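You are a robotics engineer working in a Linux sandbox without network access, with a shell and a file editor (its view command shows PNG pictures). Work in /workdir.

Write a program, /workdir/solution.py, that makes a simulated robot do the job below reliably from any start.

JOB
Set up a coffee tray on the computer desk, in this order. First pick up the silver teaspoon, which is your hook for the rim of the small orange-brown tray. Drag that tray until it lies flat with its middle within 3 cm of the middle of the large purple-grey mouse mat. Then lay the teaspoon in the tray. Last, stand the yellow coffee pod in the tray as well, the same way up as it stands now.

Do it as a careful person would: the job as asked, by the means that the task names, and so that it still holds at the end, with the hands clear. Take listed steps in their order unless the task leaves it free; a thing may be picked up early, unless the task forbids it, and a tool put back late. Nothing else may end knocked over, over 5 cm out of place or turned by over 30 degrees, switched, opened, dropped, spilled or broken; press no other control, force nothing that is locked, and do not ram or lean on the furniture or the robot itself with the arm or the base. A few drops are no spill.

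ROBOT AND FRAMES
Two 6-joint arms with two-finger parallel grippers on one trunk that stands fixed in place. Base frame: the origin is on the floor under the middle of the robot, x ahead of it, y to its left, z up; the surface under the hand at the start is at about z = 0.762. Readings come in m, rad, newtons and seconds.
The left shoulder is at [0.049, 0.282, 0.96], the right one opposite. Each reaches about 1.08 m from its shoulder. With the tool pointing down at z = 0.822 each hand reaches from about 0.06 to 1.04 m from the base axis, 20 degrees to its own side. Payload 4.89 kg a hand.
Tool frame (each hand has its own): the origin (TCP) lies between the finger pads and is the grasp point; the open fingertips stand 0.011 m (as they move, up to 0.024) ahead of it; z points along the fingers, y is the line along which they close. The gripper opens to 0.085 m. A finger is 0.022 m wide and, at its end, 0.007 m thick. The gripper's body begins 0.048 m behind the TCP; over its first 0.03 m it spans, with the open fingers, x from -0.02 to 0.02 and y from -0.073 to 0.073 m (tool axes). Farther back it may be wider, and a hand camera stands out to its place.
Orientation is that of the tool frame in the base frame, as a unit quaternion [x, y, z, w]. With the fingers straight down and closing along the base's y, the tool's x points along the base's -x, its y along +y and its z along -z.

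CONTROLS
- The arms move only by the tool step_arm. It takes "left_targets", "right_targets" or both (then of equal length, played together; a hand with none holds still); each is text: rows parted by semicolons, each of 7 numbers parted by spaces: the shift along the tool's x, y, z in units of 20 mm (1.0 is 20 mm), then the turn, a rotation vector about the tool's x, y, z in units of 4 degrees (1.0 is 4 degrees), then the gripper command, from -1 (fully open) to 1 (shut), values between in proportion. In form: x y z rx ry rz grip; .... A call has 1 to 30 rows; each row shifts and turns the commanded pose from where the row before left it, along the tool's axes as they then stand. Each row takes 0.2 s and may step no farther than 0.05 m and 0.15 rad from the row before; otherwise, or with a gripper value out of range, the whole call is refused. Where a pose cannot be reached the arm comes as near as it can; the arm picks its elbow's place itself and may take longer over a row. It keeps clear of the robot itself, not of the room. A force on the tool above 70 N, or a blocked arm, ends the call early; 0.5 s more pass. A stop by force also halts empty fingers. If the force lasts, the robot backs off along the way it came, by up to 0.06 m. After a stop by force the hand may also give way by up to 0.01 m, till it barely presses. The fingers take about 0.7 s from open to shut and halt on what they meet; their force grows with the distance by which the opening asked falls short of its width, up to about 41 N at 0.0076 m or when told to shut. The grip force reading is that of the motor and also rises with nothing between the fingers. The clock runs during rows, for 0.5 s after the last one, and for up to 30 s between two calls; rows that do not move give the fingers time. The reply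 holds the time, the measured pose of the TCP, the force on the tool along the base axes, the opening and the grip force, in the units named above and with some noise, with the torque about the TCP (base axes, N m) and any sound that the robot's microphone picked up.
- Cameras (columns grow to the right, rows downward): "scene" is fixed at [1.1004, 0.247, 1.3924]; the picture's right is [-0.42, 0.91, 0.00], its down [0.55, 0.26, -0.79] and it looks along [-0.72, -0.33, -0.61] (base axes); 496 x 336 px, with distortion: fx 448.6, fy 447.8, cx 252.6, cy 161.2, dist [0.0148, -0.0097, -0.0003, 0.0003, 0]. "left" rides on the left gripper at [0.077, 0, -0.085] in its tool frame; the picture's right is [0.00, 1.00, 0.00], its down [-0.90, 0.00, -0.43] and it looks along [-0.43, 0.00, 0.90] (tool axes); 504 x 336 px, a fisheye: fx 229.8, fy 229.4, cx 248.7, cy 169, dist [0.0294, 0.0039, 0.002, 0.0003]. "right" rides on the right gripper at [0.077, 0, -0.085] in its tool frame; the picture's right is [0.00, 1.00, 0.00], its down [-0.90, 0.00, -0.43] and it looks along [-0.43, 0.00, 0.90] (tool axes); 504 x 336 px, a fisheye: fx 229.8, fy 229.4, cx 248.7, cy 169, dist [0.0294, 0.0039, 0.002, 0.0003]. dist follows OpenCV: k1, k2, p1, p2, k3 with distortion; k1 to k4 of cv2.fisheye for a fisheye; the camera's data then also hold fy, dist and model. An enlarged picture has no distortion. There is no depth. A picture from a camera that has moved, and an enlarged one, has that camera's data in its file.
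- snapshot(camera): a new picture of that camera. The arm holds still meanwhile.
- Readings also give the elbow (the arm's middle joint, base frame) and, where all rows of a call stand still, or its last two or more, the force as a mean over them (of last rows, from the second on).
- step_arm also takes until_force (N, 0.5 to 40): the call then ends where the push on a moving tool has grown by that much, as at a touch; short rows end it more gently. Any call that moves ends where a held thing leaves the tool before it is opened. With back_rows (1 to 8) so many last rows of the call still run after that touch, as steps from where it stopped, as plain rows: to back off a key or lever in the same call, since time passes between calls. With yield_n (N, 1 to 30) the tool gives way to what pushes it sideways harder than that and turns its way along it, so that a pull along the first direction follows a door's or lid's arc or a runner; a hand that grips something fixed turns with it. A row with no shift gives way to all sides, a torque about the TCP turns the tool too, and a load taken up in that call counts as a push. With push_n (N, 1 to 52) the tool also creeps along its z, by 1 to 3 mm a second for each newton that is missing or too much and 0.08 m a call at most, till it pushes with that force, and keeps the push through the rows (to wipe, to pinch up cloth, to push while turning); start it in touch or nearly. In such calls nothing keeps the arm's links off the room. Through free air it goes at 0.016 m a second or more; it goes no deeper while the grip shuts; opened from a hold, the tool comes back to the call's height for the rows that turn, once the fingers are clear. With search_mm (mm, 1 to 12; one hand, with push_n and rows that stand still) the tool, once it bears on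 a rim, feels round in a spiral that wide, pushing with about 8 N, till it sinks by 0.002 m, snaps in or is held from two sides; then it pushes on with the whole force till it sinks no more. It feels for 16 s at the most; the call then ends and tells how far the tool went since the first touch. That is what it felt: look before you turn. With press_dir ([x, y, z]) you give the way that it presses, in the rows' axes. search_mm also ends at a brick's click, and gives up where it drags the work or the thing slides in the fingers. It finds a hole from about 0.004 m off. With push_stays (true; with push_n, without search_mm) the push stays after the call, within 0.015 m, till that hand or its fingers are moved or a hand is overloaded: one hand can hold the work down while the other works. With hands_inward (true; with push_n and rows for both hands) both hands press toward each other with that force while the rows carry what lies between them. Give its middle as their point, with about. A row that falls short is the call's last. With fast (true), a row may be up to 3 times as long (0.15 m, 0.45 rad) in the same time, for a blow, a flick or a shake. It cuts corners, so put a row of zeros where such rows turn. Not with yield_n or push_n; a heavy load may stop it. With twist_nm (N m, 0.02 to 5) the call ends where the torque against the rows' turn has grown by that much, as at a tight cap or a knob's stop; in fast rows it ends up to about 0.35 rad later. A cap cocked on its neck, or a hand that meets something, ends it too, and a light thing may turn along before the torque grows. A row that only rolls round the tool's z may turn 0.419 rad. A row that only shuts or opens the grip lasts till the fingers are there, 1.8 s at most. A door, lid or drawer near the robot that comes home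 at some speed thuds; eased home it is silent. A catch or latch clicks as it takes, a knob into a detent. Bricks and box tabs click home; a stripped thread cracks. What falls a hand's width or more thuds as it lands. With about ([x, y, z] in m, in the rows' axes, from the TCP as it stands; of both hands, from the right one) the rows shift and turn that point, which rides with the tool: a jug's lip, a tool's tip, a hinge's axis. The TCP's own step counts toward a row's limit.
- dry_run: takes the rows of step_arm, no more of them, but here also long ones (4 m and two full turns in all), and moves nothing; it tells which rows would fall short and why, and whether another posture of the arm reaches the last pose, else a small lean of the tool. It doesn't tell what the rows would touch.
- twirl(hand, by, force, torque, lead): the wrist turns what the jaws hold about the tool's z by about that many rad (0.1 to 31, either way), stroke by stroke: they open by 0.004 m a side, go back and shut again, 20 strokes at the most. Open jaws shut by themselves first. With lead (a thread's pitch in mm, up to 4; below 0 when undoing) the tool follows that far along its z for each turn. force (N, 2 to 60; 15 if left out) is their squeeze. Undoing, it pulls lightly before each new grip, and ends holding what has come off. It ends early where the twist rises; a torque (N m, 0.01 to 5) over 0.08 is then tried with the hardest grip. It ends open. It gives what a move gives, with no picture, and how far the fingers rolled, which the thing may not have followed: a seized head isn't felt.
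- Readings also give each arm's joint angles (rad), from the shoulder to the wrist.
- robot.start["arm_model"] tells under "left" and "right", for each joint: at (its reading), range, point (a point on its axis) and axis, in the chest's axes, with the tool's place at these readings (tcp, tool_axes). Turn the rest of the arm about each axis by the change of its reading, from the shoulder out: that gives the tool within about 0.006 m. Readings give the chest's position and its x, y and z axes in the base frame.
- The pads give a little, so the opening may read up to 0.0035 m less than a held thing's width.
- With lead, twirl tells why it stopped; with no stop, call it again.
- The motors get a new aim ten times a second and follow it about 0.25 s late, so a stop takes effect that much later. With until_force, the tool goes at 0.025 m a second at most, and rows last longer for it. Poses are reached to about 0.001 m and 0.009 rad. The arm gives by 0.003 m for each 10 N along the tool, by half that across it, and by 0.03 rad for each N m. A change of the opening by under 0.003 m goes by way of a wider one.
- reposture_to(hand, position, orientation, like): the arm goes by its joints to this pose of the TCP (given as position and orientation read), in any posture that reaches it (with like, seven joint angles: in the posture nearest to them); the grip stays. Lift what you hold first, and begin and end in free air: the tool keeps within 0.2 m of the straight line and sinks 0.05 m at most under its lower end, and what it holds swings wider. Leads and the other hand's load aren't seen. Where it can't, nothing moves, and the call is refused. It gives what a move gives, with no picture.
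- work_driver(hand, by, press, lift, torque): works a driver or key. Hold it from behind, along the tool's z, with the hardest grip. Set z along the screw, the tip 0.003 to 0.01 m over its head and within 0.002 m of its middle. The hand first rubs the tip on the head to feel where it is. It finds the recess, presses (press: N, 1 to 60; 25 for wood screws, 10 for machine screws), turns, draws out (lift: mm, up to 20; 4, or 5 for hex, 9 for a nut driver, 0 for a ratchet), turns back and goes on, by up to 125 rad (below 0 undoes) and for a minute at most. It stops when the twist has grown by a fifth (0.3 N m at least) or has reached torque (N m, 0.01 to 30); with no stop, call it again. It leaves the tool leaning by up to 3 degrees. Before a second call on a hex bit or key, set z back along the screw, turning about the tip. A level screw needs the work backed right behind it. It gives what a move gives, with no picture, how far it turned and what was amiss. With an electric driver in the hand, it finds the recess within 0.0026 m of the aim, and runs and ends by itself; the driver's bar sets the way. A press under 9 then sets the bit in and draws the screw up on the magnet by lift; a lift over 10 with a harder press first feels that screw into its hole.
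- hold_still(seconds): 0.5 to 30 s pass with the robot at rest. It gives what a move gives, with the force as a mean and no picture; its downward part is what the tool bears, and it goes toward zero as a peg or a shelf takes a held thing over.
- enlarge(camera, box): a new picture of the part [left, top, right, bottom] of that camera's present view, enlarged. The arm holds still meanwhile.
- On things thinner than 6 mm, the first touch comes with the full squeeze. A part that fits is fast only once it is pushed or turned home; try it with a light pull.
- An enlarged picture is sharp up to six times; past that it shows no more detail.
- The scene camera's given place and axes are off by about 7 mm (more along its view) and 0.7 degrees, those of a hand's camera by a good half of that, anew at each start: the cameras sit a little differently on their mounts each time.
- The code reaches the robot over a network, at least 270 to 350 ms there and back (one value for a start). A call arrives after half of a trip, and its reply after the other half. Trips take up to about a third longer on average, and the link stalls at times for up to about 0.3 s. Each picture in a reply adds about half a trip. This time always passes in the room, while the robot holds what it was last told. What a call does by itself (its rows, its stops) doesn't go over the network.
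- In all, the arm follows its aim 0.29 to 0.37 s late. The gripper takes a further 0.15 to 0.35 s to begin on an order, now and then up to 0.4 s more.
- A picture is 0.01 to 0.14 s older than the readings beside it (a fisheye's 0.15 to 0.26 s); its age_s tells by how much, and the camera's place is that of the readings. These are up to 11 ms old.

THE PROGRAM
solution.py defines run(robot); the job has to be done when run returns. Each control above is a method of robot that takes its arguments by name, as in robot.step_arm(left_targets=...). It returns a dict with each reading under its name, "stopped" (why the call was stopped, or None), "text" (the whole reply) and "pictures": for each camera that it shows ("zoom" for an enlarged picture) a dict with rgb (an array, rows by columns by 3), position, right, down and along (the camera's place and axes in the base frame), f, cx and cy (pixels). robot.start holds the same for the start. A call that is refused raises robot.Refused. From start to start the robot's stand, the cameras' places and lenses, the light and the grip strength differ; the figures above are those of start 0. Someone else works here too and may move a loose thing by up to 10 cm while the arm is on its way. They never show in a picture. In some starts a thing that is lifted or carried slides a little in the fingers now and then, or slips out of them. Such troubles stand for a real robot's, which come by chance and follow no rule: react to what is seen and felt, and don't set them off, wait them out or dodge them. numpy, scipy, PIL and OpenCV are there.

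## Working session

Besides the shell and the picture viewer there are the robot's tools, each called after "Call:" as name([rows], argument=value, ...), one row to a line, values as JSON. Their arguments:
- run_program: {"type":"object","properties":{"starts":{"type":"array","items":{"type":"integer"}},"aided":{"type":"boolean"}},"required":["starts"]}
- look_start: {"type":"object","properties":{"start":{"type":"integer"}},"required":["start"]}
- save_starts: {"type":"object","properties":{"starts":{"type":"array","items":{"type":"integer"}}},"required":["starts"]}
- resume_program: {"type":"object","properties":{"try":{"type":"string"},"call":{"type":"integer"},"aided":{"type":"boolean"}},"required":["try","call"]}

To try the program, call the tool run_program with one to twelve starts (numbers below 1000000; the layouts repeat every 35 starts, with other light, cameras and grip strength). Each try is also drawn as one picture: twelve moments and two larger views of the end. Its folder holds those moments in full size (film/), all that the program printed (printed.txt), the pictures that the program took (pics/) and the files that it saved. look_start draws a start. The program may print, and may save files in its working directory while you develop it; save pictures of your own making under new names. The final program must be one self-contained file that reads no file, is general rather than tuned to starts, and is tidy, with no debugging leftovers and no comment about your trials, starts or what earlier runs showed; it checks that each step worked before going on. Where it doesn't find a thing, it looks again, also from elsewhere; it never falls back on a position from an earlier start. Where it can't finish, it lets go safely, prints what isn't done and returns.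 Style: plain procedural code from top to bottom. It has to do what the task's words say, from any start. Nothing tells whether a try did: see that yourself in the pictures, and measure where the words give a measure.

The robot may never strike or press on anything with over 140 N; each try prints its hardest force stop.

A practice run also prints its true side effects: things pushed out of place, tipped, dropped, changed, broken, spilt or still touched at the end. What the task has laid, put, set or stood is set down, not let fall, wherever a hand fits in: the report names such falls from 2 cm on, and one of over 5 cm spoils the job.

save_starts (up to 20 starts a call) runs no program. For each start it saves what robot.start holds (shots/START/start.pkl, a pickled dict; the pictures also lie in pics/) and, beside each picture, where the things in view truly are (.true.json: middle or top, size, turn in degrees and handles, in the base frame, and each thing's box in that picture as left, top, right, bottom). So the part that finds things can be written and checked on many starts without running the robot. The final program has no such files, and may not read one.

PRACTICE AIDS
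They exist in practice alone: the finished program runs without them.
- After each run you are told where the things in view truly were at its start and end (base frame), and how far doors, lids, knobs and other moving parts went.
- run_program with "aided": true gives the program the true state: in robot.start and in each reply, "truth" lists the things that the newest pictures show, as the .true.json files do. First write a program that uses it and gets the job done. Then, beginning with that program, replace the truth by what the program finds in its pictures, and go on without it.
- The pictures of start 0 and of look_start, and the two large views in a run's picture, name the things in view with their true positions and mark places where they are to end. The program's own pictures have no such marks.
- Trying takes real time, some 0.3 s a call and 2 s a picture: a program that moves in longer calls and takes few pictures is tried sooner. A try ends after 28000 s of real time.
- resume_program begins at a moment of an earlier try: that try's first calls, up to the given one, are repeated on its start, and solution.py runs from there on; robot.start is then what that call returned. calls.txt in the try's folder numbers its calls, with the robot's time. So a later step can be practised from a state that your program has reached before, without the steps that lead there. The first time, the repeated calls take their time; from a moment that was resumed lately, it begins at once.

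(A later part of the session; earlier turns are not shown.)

```bash
cd /workdir && wc -l dev/main.py && cat dev/build.sh && sed -n 1,420p dev/main.py
```

```text
755 dev/main.py
#!/bin/sh
cd /workdir; cat dev/main.py dev/hook.py $1 > solution.py; python -m py_compile solution.py
"""Set up the coffee tray with the left hand.

The teaspoon is picked up and hooked behind the tray's rim, and the tray is dragged to the
middle of the mouse mat. Then the spoon is laid in the tray and the pod is stood beside it.

Things are found by fitting their outlines to level top views made from the pictures.
A place is a point (x, y, 0) of the base frame. A pose of the hand is (position, heading, tilt):
the heading is where its camera side points, and the tilt dips that side. Units are m and rad.
"""
from collections import namedtuple
from itertools import product

import cv2
import numpy as np
from scipy.spatial.transform import Rotation

PI = np.pi
UP = np.array([0.0, 0.0, 1.0])

# The things. The spoon's figures run along it, from its middle toward the bowl.
MAT_TOP, MAT_HALF = 0.765, (0.2175, 0.1875)
TRAY_FLOOR, RIM_TOP, TRAY_HALF, WALL = MAT_TOP + 0.004, MAT_TOP + 0.015, (0.10, 0.065), 0.004
SPOON_TIP, BOWL_AT, BOWL_HALF, PINCH_AT = 0.07, 0.044, (0.023, 0.0145), -0.011
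POD_RADIUS, POD_HEIGHT = 0.024, 0.039

# The hand.
OPEN = 0.085                # widest opening
FINGERTIP = 0.024           # shut fingertips stand this far ahead of the TCP
PINCH_DEPTH = 0.016         # a pinched handle lies this far ahead of the TCP
WRIST_RANGE = 3.02          # the wrist rolls this far either way
WRIST_OFFSET = 0.133        # and stands this far beside the plane of the arm
HOVER = MAT_TOP + 0.095     # the fingers pass over every loose thing
CARRY = MAT_TOP + 0.058     # what they hold just passes over the rim

STEPS = ("drag the tray to the middle of the mat", "lay the teaspoon in the tray", "stand the pod in the tray")

Found = namedtuple("Found", "place turn score", defaults=[0.0])

# The latest readings, the gripper command, the place of the left arm's first axis, how far its
# camera sits ahead of its stated place and, of a held spoon, the length from pinch to tip (lever)
# and how far it dips in the fingers (sag).
arm = {}


# ---------------------------------------------------------------- geometry

def wrap(angle):
    return (angle + PI) % (2 * PI) - PI


def unit(angle):
    return np.array([np.cos(angle), np.sin(angle), 0.0])


def bearing(vector):
    return np.arctan2(vector[1], vector[0])


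def apart(a, b):
    return np.hypot(a[0] - b[0], a[1] - b[1])


def turned(x, y, turn):
    return x * np.cos(turn) + y * np.sin(turn), y * np.cos(turn) - x * np.sin(turn)


def grid(middle, reach, cell):
    ticks = np.arange(-round(reach / cell), round(reach / cell) + 1) * cell
    return np.meshgrid(middle[0] + ticks, middle[1] + ticks)


def ramp(value, low, high):
    return np.clip((value - low) / (high - low), 0, 1)


# Outlines are signed distances in a thing's own axes, negative inside.

def mat_outline(u, v):
    return np.maximum(abs(u) - MAT_HALF[0], abs(v) - MAT_HALF[1])


def tray_outline(u, v):
    return np.maximum(abs(u) - TRAY_HALF[0], abs(v) - TRAY_HALF[1])


def bowl_outline(u, v):
    return (np.hypot((u - BOWL_AT) / BOWL_HALF[0], v / BOWL_HALF[1]) - 1) * 0.016


def handle_outline(u, v):
    return np.hypot(u - np.clip(u, -0.066, 0.012), v) - 0.003


def pod_outline(u, v):
    return np.hypot(u, v) - POD_RADIUS


def outside(outline, thing, x, y):
    """How far points lie outside a thing's outline."""
    return outline(*turned(x - thing.place[0], y - thing.place[1], thing.turn))


# ---------------------------------------------------------------- pictures

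def project(cam, points):
    """The pixels at which a camera sees points of the base frame."""
    rel = np.asarray(points, float) - cam["position"]
    x, y, z = rel @ cam["right"], rel @ cam["down"], rel @ cam["along"]
    k = cam["dist"]
    if cam["model"] == "fisheye":
        r = np.hypot(x, y) + 1e-9
        angle = np.arctan2(r, z)
        scale = angle * np.polyval([k[3], k[2], k[1], k[0], 1], angle ** 2) / r
    else:
        z = np.maximum(z, 1e-3)
        scale = np.polyval([k[4], k[1], k[0], 1], np.minimum((x * x + y * y) / z ** 2, 1.5)) / z
    return np.stack([cam["cx"] + cam["f"] * x * scale, cam["cy"] + cam["fy"] * y * scale], -1)


def masked(cam, name, readings):
    """A camera's picture with a mask that leaves out a hand camera's dark rim and its own gripper."""
    mask = np.ones(cam["rgb"].shape[:2], np.uint8)
    if name != "scene":
        rows, cols = np.indices(mask.shape)
        mask[np.hypot(cols - cam["cx"], rows - cam["cy"]) > 1.11 * cam["f"]] = 0
        axes = Rotation.from_quat(readings[name + "_orientation"]).as_matrix()
        gap = readings[name + "_gripper_width"] / 2 - 0.001
        tip = FINGERTIP + 0.001 - 7.5 * gap ** 2
        finger = [(0.011, gap, tip), (0.011, gap + 0.011, tip), (0.018, gap, -0.05), (0.018, gap + 0.025, -0.05)]
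        linkage = [(0.016, gap, -0.025), (0.016, gap + 0.025, -0.025), (0.025, 0.075, -0.08), (0.025, gap, -0.08)]
        body = [(0.016, 0, -0.048), (0.016, 0.04, -0.048), (0.04, 0.04, -0.08), (0.04, 0, -0.08)]
        for part in (finger, linkage, body):
            for side in (1, -1):
                corners = np.array([(sign * x, side * y, z) for x, y, z in part for sign in (1, -1)])
                pixels = project(cam, corners @ axes.T + readings[name + "_position"])
                cv2.fillConvexPoly(mask, cv2.convexHull(np.int32(pixels)), 0)
    return dict(cam, mask=mask)


def advanced(picture, shift):
    """The same picture, taken to come from a little farther along its view."""
    return dict(picture, position=picture["position"] + shift * np.array(picture["along"]))


def look(robot, name="left"):
    picture = masked(robot.snapshot(camera=name)["pictures"][name], name, arm["readings"])
    return advanced(picture, arm["camera_shift"]) if name == "left" else picture


def top_view(picture, middle, reach, cell, height):
    """A picture laid onto a level square at some height: its log colours, and where they are valid."""
    x, y = grid(middle, reach, cell)
    pixels = np.float32(project(picture, np.dstack([x, y, np.full_like(x, height)])))
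    colour = cv2.remap(np.log(np.float32(picture["rgb"]) + 8), pixels, None, cv2.INTER_LINEAR,
                       borderMode=cv2.BORDER_REPLICATE)
    return colour, np.float32(cv2.remap(picture["mask"], pixels, None, cv2.INTER_NEAREST))


def tints(colour):
    """Brightness, warmth (red over blue) and purpleness (red and blue over green) of log colours."""
    red, green, blue = cv2.split(colour)
    return green, red - blue, (red + blue) / 2 - green


def local_median(colour, radius):
    return cv2.medianBlur(np.uint8(colour * 45), 2 * radius + 1) / np.float32(45)


def contrast(value, seen, sigma, scale):
    """A value against its surroundings, kept within +-1 so that no single edge outvotes an outline."""
    around = cv2.GaussianBlur(value * seen, (0, 0), sigma) / (cv2.GaussianBlur(seen, (0, 0), sigma) + 1e-6)
    return np.tanh((value - around) / scale) * seen


# ---------------------------------------------------------------- finding things

def template(outline, turn, size, cell, band):
    """Weights that are positive just inside an outline and negative just outside it."""
    distance = outline(*turned(*grid((0, 0), size, cell), turn)) / band
    weight = -distance * np.exp(-distance ** 2 / 2)
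    return np.float32(weight / np.where(weight > 0, weight[weight > 0].sum(), -weight[weight < 0].sum()))


def match(likeness, outlines, size, middle, within, turns, cell, band):
    """The pose at which all the outlines together fit a likeness map best."""
    view = np.float32(likeness(middle, within + size, cell))
    steps = round(within / cell)
    inner = slice(len(view) // 2 - steps, len(view) // 2 + steps + 1)
    fitted = []
    for turn in turns:
        fits = [cv2.filter2D(view, -1, template(outline, turn, size, cell, band), borderType=cv2.BORDER_CONSTANT)
                for outline in outlines]
        _, score, _, (col, row) = cv2.minMaxLoc(np.maximum(fits, 0).prod(0)[inner, inner] ** (1 / len(fits)))
        place = np.array([middle[0] + (col - steps) * cell, middle[1] + (row - steps) * cell, 0.0])
        fitted.append(Found(place, turn, score))
    return max(fitted, key=lambda found: found.score)


def locate(likeness, outlines, size, middle, within, turn, swing, cell, least):
    """Search coarsely about a place and a turn, then finely. None if the fit scores under `least`."""
    step = 1.6 * cell / size
    turns = turn + np.arange(-swing, swing + step / 2, step)
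    rough = match(likeness, outlines, size, middle, within, turns, cell, 1.2 * cell)
    turns = rough.turn + np.linspace(-1.5, 1.5, 13) * step if swing else turns
    found = match(likeness, outlines, size, rough.place, 3 * cell, turns, cell / 2, 0.8 * cell)
    return found if found.score >= least else None


def mat_colour(colour):
    light, warm, purple = tints(colour)
    return ramp(light, 3.7, 4.0) * ramp(warm, -0.25, -0.1) * ramp(purple, 0.04, 0.09)


def fit_mat(pictures, near, within, swing, cell):
    """The mat: more purple and darker than the desk around it."""
    def likeness(middle, reach, fine):
        total, count, sigma = 0, 0, 1.5 * cell / fine
        for picture in pictures:
            colour, seen = top_view(picture, middle, reach, fine, MAT_TOP)
            light = tints(colour)[0]
            total += contrast(mat_colour(colour), seen, sigma, 0.3)
            total += contrast(-light, seen * ramp(light, 3.7, 4.0), sigma, 0.12)
            count += seen
        return total / np.maximum(count, 1)
    return locate(likeness, [mat_outline], 0.31, near.place, within, near.turn, swing, cell, 0.55)


def find_mat(pictures):
    """The mat, anywhere in front of the robot: fitted about the largest patch of its colour."""
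    ahead, reach, cell = (0.55, 0.0), 0.75, 0.01
    views = [top_view(picture, ahead, reach, cell, MAT_TOP) for picture in pictures]
    share = sum(mat_colour(colour) * seen for colour, seen in views) / np.maximum(sum(seen for _, seen in views), 1)
    best = cv2.GaussianBlur(share, (0, 0), 0.1 / cell, borderType=cv2.BORDER_CONSTANT).argmax()
    x, y = grid(ahead, reach, cell)
    return fit_mat(pictures, Found((x.flat[best], y.flat[best]), 0.0), 0.13, PI / 2, 0.006)


def find_tray(picture, near, within, swing):
    """The tray: warmer in colour than what lies around its rim. Yellow is left out."""
    def likeness(middle, reach, cell):
        colour, seen = top_view(picture, middle, reach, cell, RIM_TOP - 0.002)
        _, warm, purple = tints(colour)
        return contrast(np.clip(warm, -0.3, 0.5), seen * ramp(purple, -0.25, -0.1), 0.008 / cell, 0.08)
    return locate(likeness, [tray_outline], 0.135, near.place, within, near.turn, swing, 0.003, 0.5)


def find_spoon(picture, things, near, within, swing):
    """The spoon: full of fine reflections and unlike the ground around it, but not the tray's rim."""
    def likeness(middle, reach, cell):
        colour, seen = top_view(picture, middle, reach, 0.001, MAT_TOP + 0.008)
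        green = tints(colour)[0]
        detail = cv2.dilate(abs(green - local_median(green, 4)), np.ones((5, 5)))
        x, y = grid(middle, reach, cell)
        colour, seen, detail = (cv2.resize(a, x.shape, interpolation=cv2.INTER_AREA) for a in (colour, seen, detail))
        ground = local_median(colour, round(0.03 / cell))
        light, warm, _ = tints(colour - ground)
        off_mat = outside(mat_outline, things["mat"], x, y)
        grain = detail[(seen > 0.99) & (off_mat < 0)]
        busy = ramp(detail / (np.median(grain) + 0.012 if grain.size else 0.05), 1.2, 3)
        unlike = ramp(np.hypot(light, 1.5 * np.minimum(warm, 0)), 0.15, 0.7)
        neutral = ramp(-warm, -0.3, -0.1) * ramp(tints(colour)[2], -0.25, -0.1)
        likely = np.where(off_mat < 0, 1, 0.7 * ramp(tints(ground)[0], 4.2, 4.6) * (off_mat < 0.1))
        off_rim = abs(outside(tray_outline, things["tray"], x, y) + 0.001) > 0.005
        return np.sqrt(busy * unlike) * neutral * likely * off_rim * (seen > 0.99)
    # The outlines are softened, since the spoon's shadow lies close beside it.
    outlines = [lambda u, v: 0.6 * bowl_outline(u, v), lambda u, v: 0.7 * handle_outline(u, v)]
    return locate(likeness, outlines, 0.078, near.place, within, near.turn, swing, 0.002, 0.24)


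def find_pod(picture, near, within):
    """The pod: a yellow disc at the height of its lid."""
    def likeness(middle, reach, cell):
        colour, seen = top_view(picture, middle, reach, cell, MAT_TOP + POD_HEIGHT + 0.002)
        _, warm, purple = tints(colour)
        return ramp(-purple, 0.0, 0.15) * ramp(warm, 0.1, 0.4) * seen
    return locate(likeness, [pod_outline], 0.035, near.place, within, 0.0, 0.0, 0.002, 0.25)


def pod_is_upright(picture, pod):
    """Whether the pod's print, which is on its lid, faces up."""
    colour, seen = top_view(picture, pod.place, 0.014, 0.001, MAT_TOP + POD_HEIGHT + 0.002)
    light = tints(colour)[0]
    return np.std(light - cv2.GaussianBlur(light, (0, 0), 4)) > 0.05


# ---------------------------------------------------------------- moving

def attitude(heading, tilt):
    level = np.column_stack([unit(heading), unit(heading - PI / 2), -UP])
    return level @ Rotation.from_rotvec([0, -tilt, 0]).as_matrix()


def present_pose():
    """The left hand's pose, with the heading counted in the turns that the wrist has really made."""
    readings = arm["readings"]
    axes = Rotation.from_quat(readings["left_orientation"]).as_matrix()
    joints = readings["left_joint angles"]
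    wound = PI + joints[6] - joints[0]
    heading = wound + wrap(bearing(axes[:, 1]) + PI / 2 - wound)
    return np.array(readings["left_position"]), heading, np.arctan2(-axes[2, 0], -axes[2, 2])


def homeward(place):
    """The heading from a place toward the left arm's base."""
    return bearing(arm["base"] - place)


def wrist_middle(position):
    """The heading that the hand has at a position when the wrist is in the middle of its range."""
    return PI + bearing(position - arm["base"]) + np.arcsin(min(1, WRIST_OFFSET / apart(position, arm["base"])))


def wrist_heading(position, heading):
    """The same heading within the wrist's range, or the nearest to it; a small change never unwinds the wrist."""
    middle, present = wrist_middle(position), present_pose()[1]
    wound = present + wrap(heading - present) - middle
    return middle + np.clip(wound if abs(wound) < WRIST_RANGE + 0.2 else wrap(wound), -WRIST_RANGE, WRIST_RANGE)


def rows_through(way, step, turn):
    """Rows for step_arm that lead from the present pose through the poses of `way`."""
    position, heading, tilt = present_pose()
    axes = Rotation.from_quat(arm["readings"]["left_orientation"]).as_matrix()
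    rows = []
    for goal, goal_heading, goal_tilt in way:
        shift, swing, dip = goal - position, wrist_heading(goal, goal_heading) - heading, goal_tilt - tilt
        count = int(max(np.linalg.norm(shift) / step, np.hypot(swing, dip) / turn)) + 1
        for i in range(1, count + 1):
            after = attitude(heading + swing * i / count, tilt + dip * i / count)
            rotation = Rotation.from_matrix(axes.T @ after).as_rotvec()
            rows.append([*(axes.T @ shift / count / 0.02), *(np.degrees(rotation) / 4), arm["grip"]])
            axes = after
        position, heading, tilt = goal, heading + swing, goal_tilt
    return rows


def as_text(rows):
    return "; ".join(" ".join(f"{value:.4f}" for value in row) for row in rows)


def go(robot, *way, step=0.03, **stop):
    """Move the left hand through some poses. True if it got to the last one."""
    rows = rows_through(way, step, 0.13)
    for first in range(0, len(rows), 30):
        arm["readings"] = robot.step_arm(left_targets=as_text(rows[first:first + 30]), **stop)
        if arm["readings"]["stopped"]:
            return False
    return np.linalg.norm(present_pose()[0] - way[-1][0]) < 0.01


def reachable(robot, *way):
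    """Whether the arm can go through some poses, with the wrist clear of the ends of its range."""
    if any(abs(wrap(heading - wrist_middle(position))) > WRIST_RANGE - 0.1 for position, heading, _ in way):
        return False
    return "every row" in robot.dry_run(left_targets=as_text(rows_through(way, 0.15, 0.6)))["text"]


def at_height(height):
    """The present pose, moved straight up or down to a height."""
    position, heading, tilt = present_pose()
    return np.array([position[0], position[1], height]), heading, tilt


def feel_down(robot, pose, force):
    """Creep down toward a pose. True if the hand touched something or got there."""
    return go(robot, pose, step=0.0015, until_force=force) or "force" in (arm["readings"]["stopped"] or "")


def set_opening(width):
    """Choose the opening for the coming moves."""
    arm["grip"] = 1 - 2 * width / OPEN


def grip(robot, width):
    """Open or shut the fingers where the hand is."""
    set_opening(width)
    arm["readings"] = robot.step_arm(left_targets=as_text([[0, 0, 0, 0, 0, 0, arm["grip"]]]))


def holding():
    """Whether something keeps the fingers from closing as far as they are told to."""
    return arm["readings"]["left_gripper_width"] > (1 - arm["grip"]) / 2 * OPEN + (0.0012 if arm["grip"] == 1 else 0.003)


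def park_right_hand(robot):
    """Draw the right hand in toward its own base, then swing it aside."""
    readings = arm["readings"]
    base = np.array(readings["chest position"]) + robot.start["arm_model"]["right"]["point"][0]
    position = np.array(readings["right_position"])
    axes = Rotation.from_quat(readings["right_orientation"]).as_matrix()
    rows = []
    for goal in (base + 0.33 * unit(bearing(position - base)) + (position[2] - base[2]) * UP,
                 base + 0.30 * unit(-0.3) + 0.16 * UP):
        count = int(np.linalg.norm(goal - position) / 0.04) + 1
        rows += [[*(axes.T @ (goal - position) / count / 0.02), 0, 0, 0, -1]] * count
        position = goal
    arm["readings"] = robot.step_arm(right_targets=as_text(rows))


def let_go(robot):
    """Set down whatever is in the hand where it is, and lift the hand clear."""
    if holding():
        position, heading, _ = present_pose()
        go(robot, (position, heading, 0.0))
        feel_down(robot, at_height(MAT_TOP + FINGERTIP), 5)
        grip(robot, arm["readings"]["left_gripper_width"] + 0.015)
    go(robot, at_height(max(HOVER, present_pose()[0][2])))


# ---------------------------------------------------------------- looking over the desk

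def first_look(robot):
    """Find the mat with all three cameras, again with the right hand parked, and with the left one turned."""
    start = robot.start
    pictures = [masked(picture, name, start) for name, picture in start["pictures"].items()]
    park_right_hand(robot)
    position, heading, _ = present_pose()
    for swing in (0.0, 0.6, -0.6, 0.0):
        mat = find_mat(pictures)
        if mat:
```

```bash
cd /workdir && sed -n 420,1000p dev/main.py
```

```text
        if mat:
            return mat
        go(robot, (position, heading + swing, 0.0))
        pictures = [look(robot, "left"), look(robot, "scene")]
    return None


def gauge_camera(picture, things):
    """Refit the mat either way round, and correct the hand camera's place so that the mat has its true size."""
    place, turn, _ = things["mat"]
    fits = [(fit_mat([advanced(picture, shift)], Found(place, turn + quarter), 0.1, 0.08, 0.004), shift)
            for shift in np.linspace(-0.015, 0.015, 11) - arm["camera_shift"] for quarter in (0, PI / 2)]
    fits = [(mat, shift) for mat, shift in fits if mat]
    if not fits:
        return picture
    things["mat"], shift = max(fits, key=lambda fit: fit[0].score)
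    arm["camera_shift"] += shift
    return advanced(picture, shift)


def survey(robot, things):
    """Find all the things afresh from high over the mat, and from two more places if any is missing."""
    things.update(tray=None, spoon=None, pod=None, upright=False)
    set_opening(OPEN)
    heading = homeward(things["mat"].place)
    for aside, height in ((0.0, 0.295), (-0.07, 0.25), (0.05, 0.25)):
        place = things["mat"].place + 0.025 * unit(heading) + aside * unit(heading + PI / 2)
        level = max(HOVER, present_pose()[0][2])
        go(robot, at_height(level), (place + level * UP, heading, 0.0), (place + (MAT_TOP + height) * UP, heading, 0.0))
        picture = gauge_camera(look(robot), things)
        mat = things["mat"]
        things["tray"] = things["tray"] or find_tray(picture, mat, 0.25, PI / 2)
        if things["tray"] and not things["spoon"]:
            things["spoon"] = find_spoon(picture, things, mat, 0.28, PI)
        if not things["upright"]:
            things["pod"] = find_pod(picture, mat, 0.3)
            things["upright"] = bool(things["pod"]) and pod_is_upright(picture, things["pod"])
        if things["spoon"] and things["upright"]:
            break


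def tray_is_placed(things, tolerance):
    return bool(things["tray"]) and apart(things["tray"].place, things["mat"].place) < tolerance


def spoon_is_in_tray(things):
    spoon = things["spoon"]
    if not spoon:
        return False
    ends = spoon.place + np.outer([-SPOON_TIP, SPOON_TIP], unit(spoon.turn))
    return outside(tray_outline, things["tray"], ends[:, 0], ends[:, 1]).max() < -0.002


def pod_is_in_tray(things):
    if not (things["tray"] and things["upright"]):
        return False
    return outside(tray_outline, things["tray"], *things["pod"].place[:2]) < -0.015


# ---------------------------------------------------------------- the spoon

def plan_pinch(things):
    """Where to pinch the handle so that the fingers miss the rim and the pod: place, heading, opening, lever."""
    spoon = things["spoon"]
    heading = wrist_heading(spoon.place, spoon.turn)
    along, across = unit(heading), unit(heading + PI / 2)
    # The jaws' middle line runs through the bowl, so closing swings the handle and does not roll the spoon.
    bowl = spoon.place + BOWL_AT * unit(spoon.turn)
    best, best_room = None, -np.inf
    for opening in (0.034, 0.022):
        for at in (PINCH_AT, 0.002, -0.025, -0.04):
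            for aside in (0.0, 0.005, -0.005):
                place = bowl + (at - BOWL_AT) * along + aside * across
                room = 0.003
                for side in (1, -1):
                    x, y, _ = np.transpose([place + u * along + side * (opening / 2 + v) * across
                                            for u in (-0.011, 0.011) for v in (0, 0.008)])
                    rim = outside(tray_outline, things["tray"], x, y)
                    room = min(room, max(rim.min(), -WALL - rim.max()))
                    if things["pod"]:
                        room = min(room, outside(pod_outline, things["pod"], x, y).min() - 0.005)
                if room > best_room:
                    best, best_room = (place, heading, opening, SPOON_TIP - at), room
    return best


def take_spoon(robot, things):
    """Pinch the handle from above, with the bowl under the camera, and lift the spoon."""
    for _ in range(5):
        place, heading, opening, _ = plan_pinch(things)
        set_opening(opening)
        if not go(robot, at_height(HOVER), (place + HOVER * UP, heading, 0.0)):
            return False
        picture = look(robot)
        expected = things["spoon"]
        spoon = find_spoon(picture, things, expected, 0.11, PI)
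        if not spoon:
            return False
        things["spoon"] = spoon
        if apart(spoon.place, expected.place) > 0.02 or abs(wrap(spoon.turn - expected.turn)) > 0.2:
            continue
        place, heading, opening, lever = plan_pinch(things)
        set_opening(opening)
        if go(robot, (place + (RIM_TOP + FINGERTIP) * UP, heading, 0.0), until_force=4):
            if not find_spoon(look(robot), things, spoon, 0.006, 0.1):
                continue
            feel_down(robot, (place + (MAT_TOP + FINGERTIP - 0.008) * UP, heading, 0.0), 3)
        touch = present_pose()[0][2]
        if touch > RIM_TOP + FINGERTIP + 0.005:
            continue
        go(robot, at_height(touch + 0.002))
        grip(robot, 0.0)
        if holding():
            go(robot, at_height(CARRY), step=0.015)
        if holding():
            arm.update(lever=lever, sag=0.03)
            return True
    return False


def lay_spoon(robot, things):
    """Lay the spoon lengthwise in the half of the tray that is nearer to the robot."""
    tray = things["tray"]
    across = unit(tray.turn + PI / 2)
    middle = tray.place + 0.02 * across * np.sign(across @ unit(homeward(tray.place)))
    position, present, _ = present_pose()
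    for heading in sorted((tray.turn, tray.turn + PI), key=lambda h: abs(wrap(h - present))):
        place = middle + (SPOON_TIP - arm["lever"]) * unit(heading)
        over = (place + position[2] * UP, heading, 0.0)
        down = (place + (TRAY_FLOOR + FINGERTIP + 0.002) * UP, heading, 0.0)
        if reachable(robot, over, down):
            if not (go(robot, over) and holding()):
                return False
            # The force allows for a sagged spoon being turned level again by the tray's floor.
            go(robot, down, step=0.003, until_force=10)
            laid = holding()
            grip(robot, 0.022)
            go(robot, at_height(HOVER))
            return laid
    return False


# ---------------------------------------------------------------- the tray

def hook_pose(place, height, heading, tilt):
    """The pose that puts the front of the bowl over a place, with the spoon's tip at a height."""
    tip = arm["lever"] * np.array([np.cos(arm["sag"]), 0, np.sin(arm["sag"])]) + [0, 0, PINCH_DEPTH]
    return place + 0.012 * unit(heading) + height * UP - attitude(heading, tilt) @ tip, heading, tilt


def pull_line(things, direction):
    """Start and end of the hook's way that moves the tray along one of its axes to the mat's middle."""
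    tray = things["tray"]
    quarter = round(wrap(direction - tray.turn) / (PI / 2))
    normal = unit(tray.turn + quarter * PI / 2)
    wall = tray.place + (TRAY_HALF[quarter % 2] - WALL - 0.012) * normal
    return wall - 0.028 * normal, wall + ((things["mat"].place - tray.place) @ normal) * normal


def plan_pull(robot, things):
    """The direction of the next pull, and a heading and tilt in which the arm can make it."""
    tray = things["tray"]
    needs = {d: (things["mat"].place - tray.place) @ unit(d) for d in tray.turn + np.arange(4) * PI / 2}
    home = unit(homeward(tray.place))
    # A tray at the back comes forward first, so that the hand stays away from what stands behind it.
    directions = sorted((d for d in needs if needs[d] > 0.008), reverse=True,
                        key=lambda d: (needs[d] > 0.02 and home @ unit(d) > 0.7, needs[d]))
    skews = np.radians([0, 15, -15, 30, -30, 45, -45, 60, -60])
    for direction, skew, slope in product(directions, skews, np.radians([36, 28])):
        start, end = pull_line(things, direction)
        heading, tilt = direction + skew, np.clip(slope - arm["sag"], 0.3, 0.75)
        way = [hook_pose(place, height, heading, tilt + spare) for place, height, spare in
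               ((start, RIM_TOP + 0.02, 0), (start, TRAY_FLOOR - 0.005, 0.04),
                (end, TRAY_FLOOR, 0.04), (end, RIM_TOP + 0.02, 0))]
        if reachable(robot, *way):
            return direction, heading, tilt
    return None


def tray_was_moved(robot, things):
    """Look for the tray again before something is lowered into it, and note its place if that is a new one."""
    expected = things["tray"]
    tray = find_tray(look(robot), expected, 0.12, 0.7)
    if not tray or apart(tray.place, expected.place) + 0.05 * abs(tray.turn - expected.turn) < 0.024:
        return False
    things["tray"] = tray
    return True


def pull_tray(robot, things, direction, heading, tilt):
    """Lower the spoon's tip into the tray, pull the rim along and lift the tip out again."""
    start, end = pull_line(things, direction)
    # The spoon may have turned in the fingers: meeting the tray's floor settles where its tip is.
    if feel_down(robot, hook_pose(start, TRAY_FLOOR - 0.005, heading, tilt), 2.5) and holding():
        drop = present_pose()[0][2] - PINCH_DEPTH * np.cos(tilt) - TRAY_FLOOR
        arm["sag"] = np.arcsin(np.clip(drop / arm["lever"], 0, 1)) - tilt
        way = [hook_pose(place, TRAY_FLOOR + 0.003, heading, tilt) for place in (start, end)]
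        go(robot, *way, step=0.005, until_force=12)
    if holding():
        back = present_pose()[0] - 0.008 * unit(direction)
        go(robot, (back, heading, tilt), (back + 0.025 * UP, heading, tilt), step=0.01)


def go_to_lookout(robot, things):
    """Carry the spoon to where the camera looks straight onto the mat's middle. True if it is still held."""
    heading = homeward(things["mat"].place)
    height = CARRY + arm["lever"] * np.sin(max(arm["sag"], 0))
    go(robot, (things["mat"].place - 0.025 * unit(heading) + height * UP, heading, 0.0))
    return holding()


def drag_tray(robot, things):
    """Pull the tray toward the mat's middle, along one of its axes at a time. False if spoon or tray gets lost."""
    if not go_to_lookout(robot, things):
        return False
    misses = 0
    for _ in range(6):
        plan = not tray_is_placed(things, 0.015) and misses < 2 and plan_pull(robot, things)
        if not plan:
            break
        direction, heading, tilt = plan
        go(robot, hook_pose(pull_line(things, direction)[0], RIM_TOP + 0.018, heading, tilt))
        pulling = holding() and not tray_was_moved(robot, things)
        if pulling:
            pull_tray(robot, things, direction, heading, tilt)
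        before = things["tray"]
        if not (holding() and go_to_lookout(robot, things)):
            return False
        tray = find_tray(look(robot), before, apart(before.place, things["mat"].place) + 0.1, 0.7)
        if not tray:
            return False
        things["tray"] = tray
        short = (things["mat"].place - tray.place) @ unit(direction)
        if (tray.place - before.place) @ unit(direction) < 0.005:
            misses += 1
        elif pulling and abs(short) < 0.03:
            # A pull that ends a little off shows that the tip stands nearer to the fingers, or farther.
            arm["lever"] -= 0.6 * short
    return True


# ---------------------------------------------------------------- the pod

def pod_spot(things):
    """The place in the tray that is farthest from its walls and from the spoon."""
    tray, spoon = things["tray"], things["spoon"]
    x, y = grid(tray.place, TRAY_HALF[0], 0.003)
    room = np.min([-WALL - outside(tray_outline, tray, x, y), outside(bowl_outline, spoon, x, y),
                   outside(handle_outline, spoon, x, y)], 0)
    best = np.argmax(room - 0.03 * np.hypot(x - tray.place[0], y - tray.place[1]))
    return np.array([x.flat[best], y.flat[best], 0.0])


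def take_pod(robot, things):
    """Grip the pod by its flange from above and lift it just over the height of the rim."""
    set_opening(OPEN)
    low = MAT_TOP + POD_HEIGHT - 0.001
    for _ in range(5):
        expected = things["pod"]
        for skew in np.radians([0, 30, -30, 60, -60, 90, -90]):
            heading = homeward(things["mat"].place) + skew
            way = [at_height(HOVER + 0.02), (expected.place + (HOVER + 0.02) * UP, heading, 0.0)]
            if reachable(robot, *way, (expected.place + low * UP, heading, 0.0),
                         (pod_spot(things) + low * UP, heading, 0.0)):
                break
        if not go(robot, *way):
            return False
        pod = find_pod(look(robot), expected, 0.12)
        if not pod:
            return False
        things["pod"] = pod
        if apart(pod.place, expected.place) > 0.015:
            continue
        if not go(robot, (pod.place + low * UP, heading, 0.0), until_force=4) or not find_pod(look(robot), pod, 0.008):
            continue
        grip(robot, 2 * POD_RADIUS - 0.008)
        if holding():
            go(robot, at_height(low + 0.026), step=0.015)
        if holding():
            return True
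        grip(robot, OPEN)
    return False


def stand_pod(robot, things):
    """Carry the pod over the tray, make sure that the tray is still there, and set the pod down."""
    position, heading, _ = present_pose()
    spot = pod_spot(things)
    if not (go(robot, (spot + position[2] * UP, heading, 0.0), step=0.02) and holding()):
        return False
    if tray_was_moved(robot, things):
        go(robot, (position, heading, 0.0), step=0.02)
        return False
    feel_down(robot, (spot + (MAT_TOP + POD_HEIGHT - 0.008) * UP, heading, 0.0), 3)
    stood = holding()
    grip(robot, 2 * POD_RADIUS + 0.02)
    go(robot, at_height(HOVER + 0.02))
    return stood


# ---------------------------------------------------------------- the job

def do_job(robot, left_to_do):
    """Do the first step that a fresh survey shows to be open, until none is. Keeps `left_to_do` up to date."""
    things = {"mat": first_look(robot)}
    if not things["mat"]:
        print("The mouse mat was not found.")
        return
    spoon_laid = pod_stood = False
    for rounds_left in range(16, -1, -1):
        survey(robot, things)
        tray_done = tray_is_placed(things, 0.022)
        spoon_done = spoon_laid and spoon_is_in_tray(things)
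        pod_done = pod_stood and pod_is_in_tray(things)
        left_to_do[:] = [step for step, done in zip(STEPS, (tray_done, spoon_done, pod_done)) if not done]
        if not left_to_do or not rounds_left:
            return
        if not (tray_done and spoon_done):
            spoon_laid = (things["spoon"] and take_spoon(robot, things) and drag_tray(robot, things)
                          and lay_spoon(robot, things))
        elif things["upright"]:
            pod_stood = take_pod(robot, things) and stand_pod(robot, things)
        let_go(robot)


def run(robot):
    start = robot.start
    base = np.array(start["chest position"]) + start["arm_model"]["left"]["point"][0]
    arm.update(readings=start, grip=-1.0, base=base * [1, 1, 0], camera_shift=0.0)
    left_to_do = list(STEPS)
    try:
        do_job(robot, left_to_do)
    except robot.Refused as refusal:
        print("The robot refused a call:", refusal)
        let_go(robot)
    print("Not done: " + "; ".join(left_to_do) + "." if left_to_do else "The coffee tray is set up.")
```

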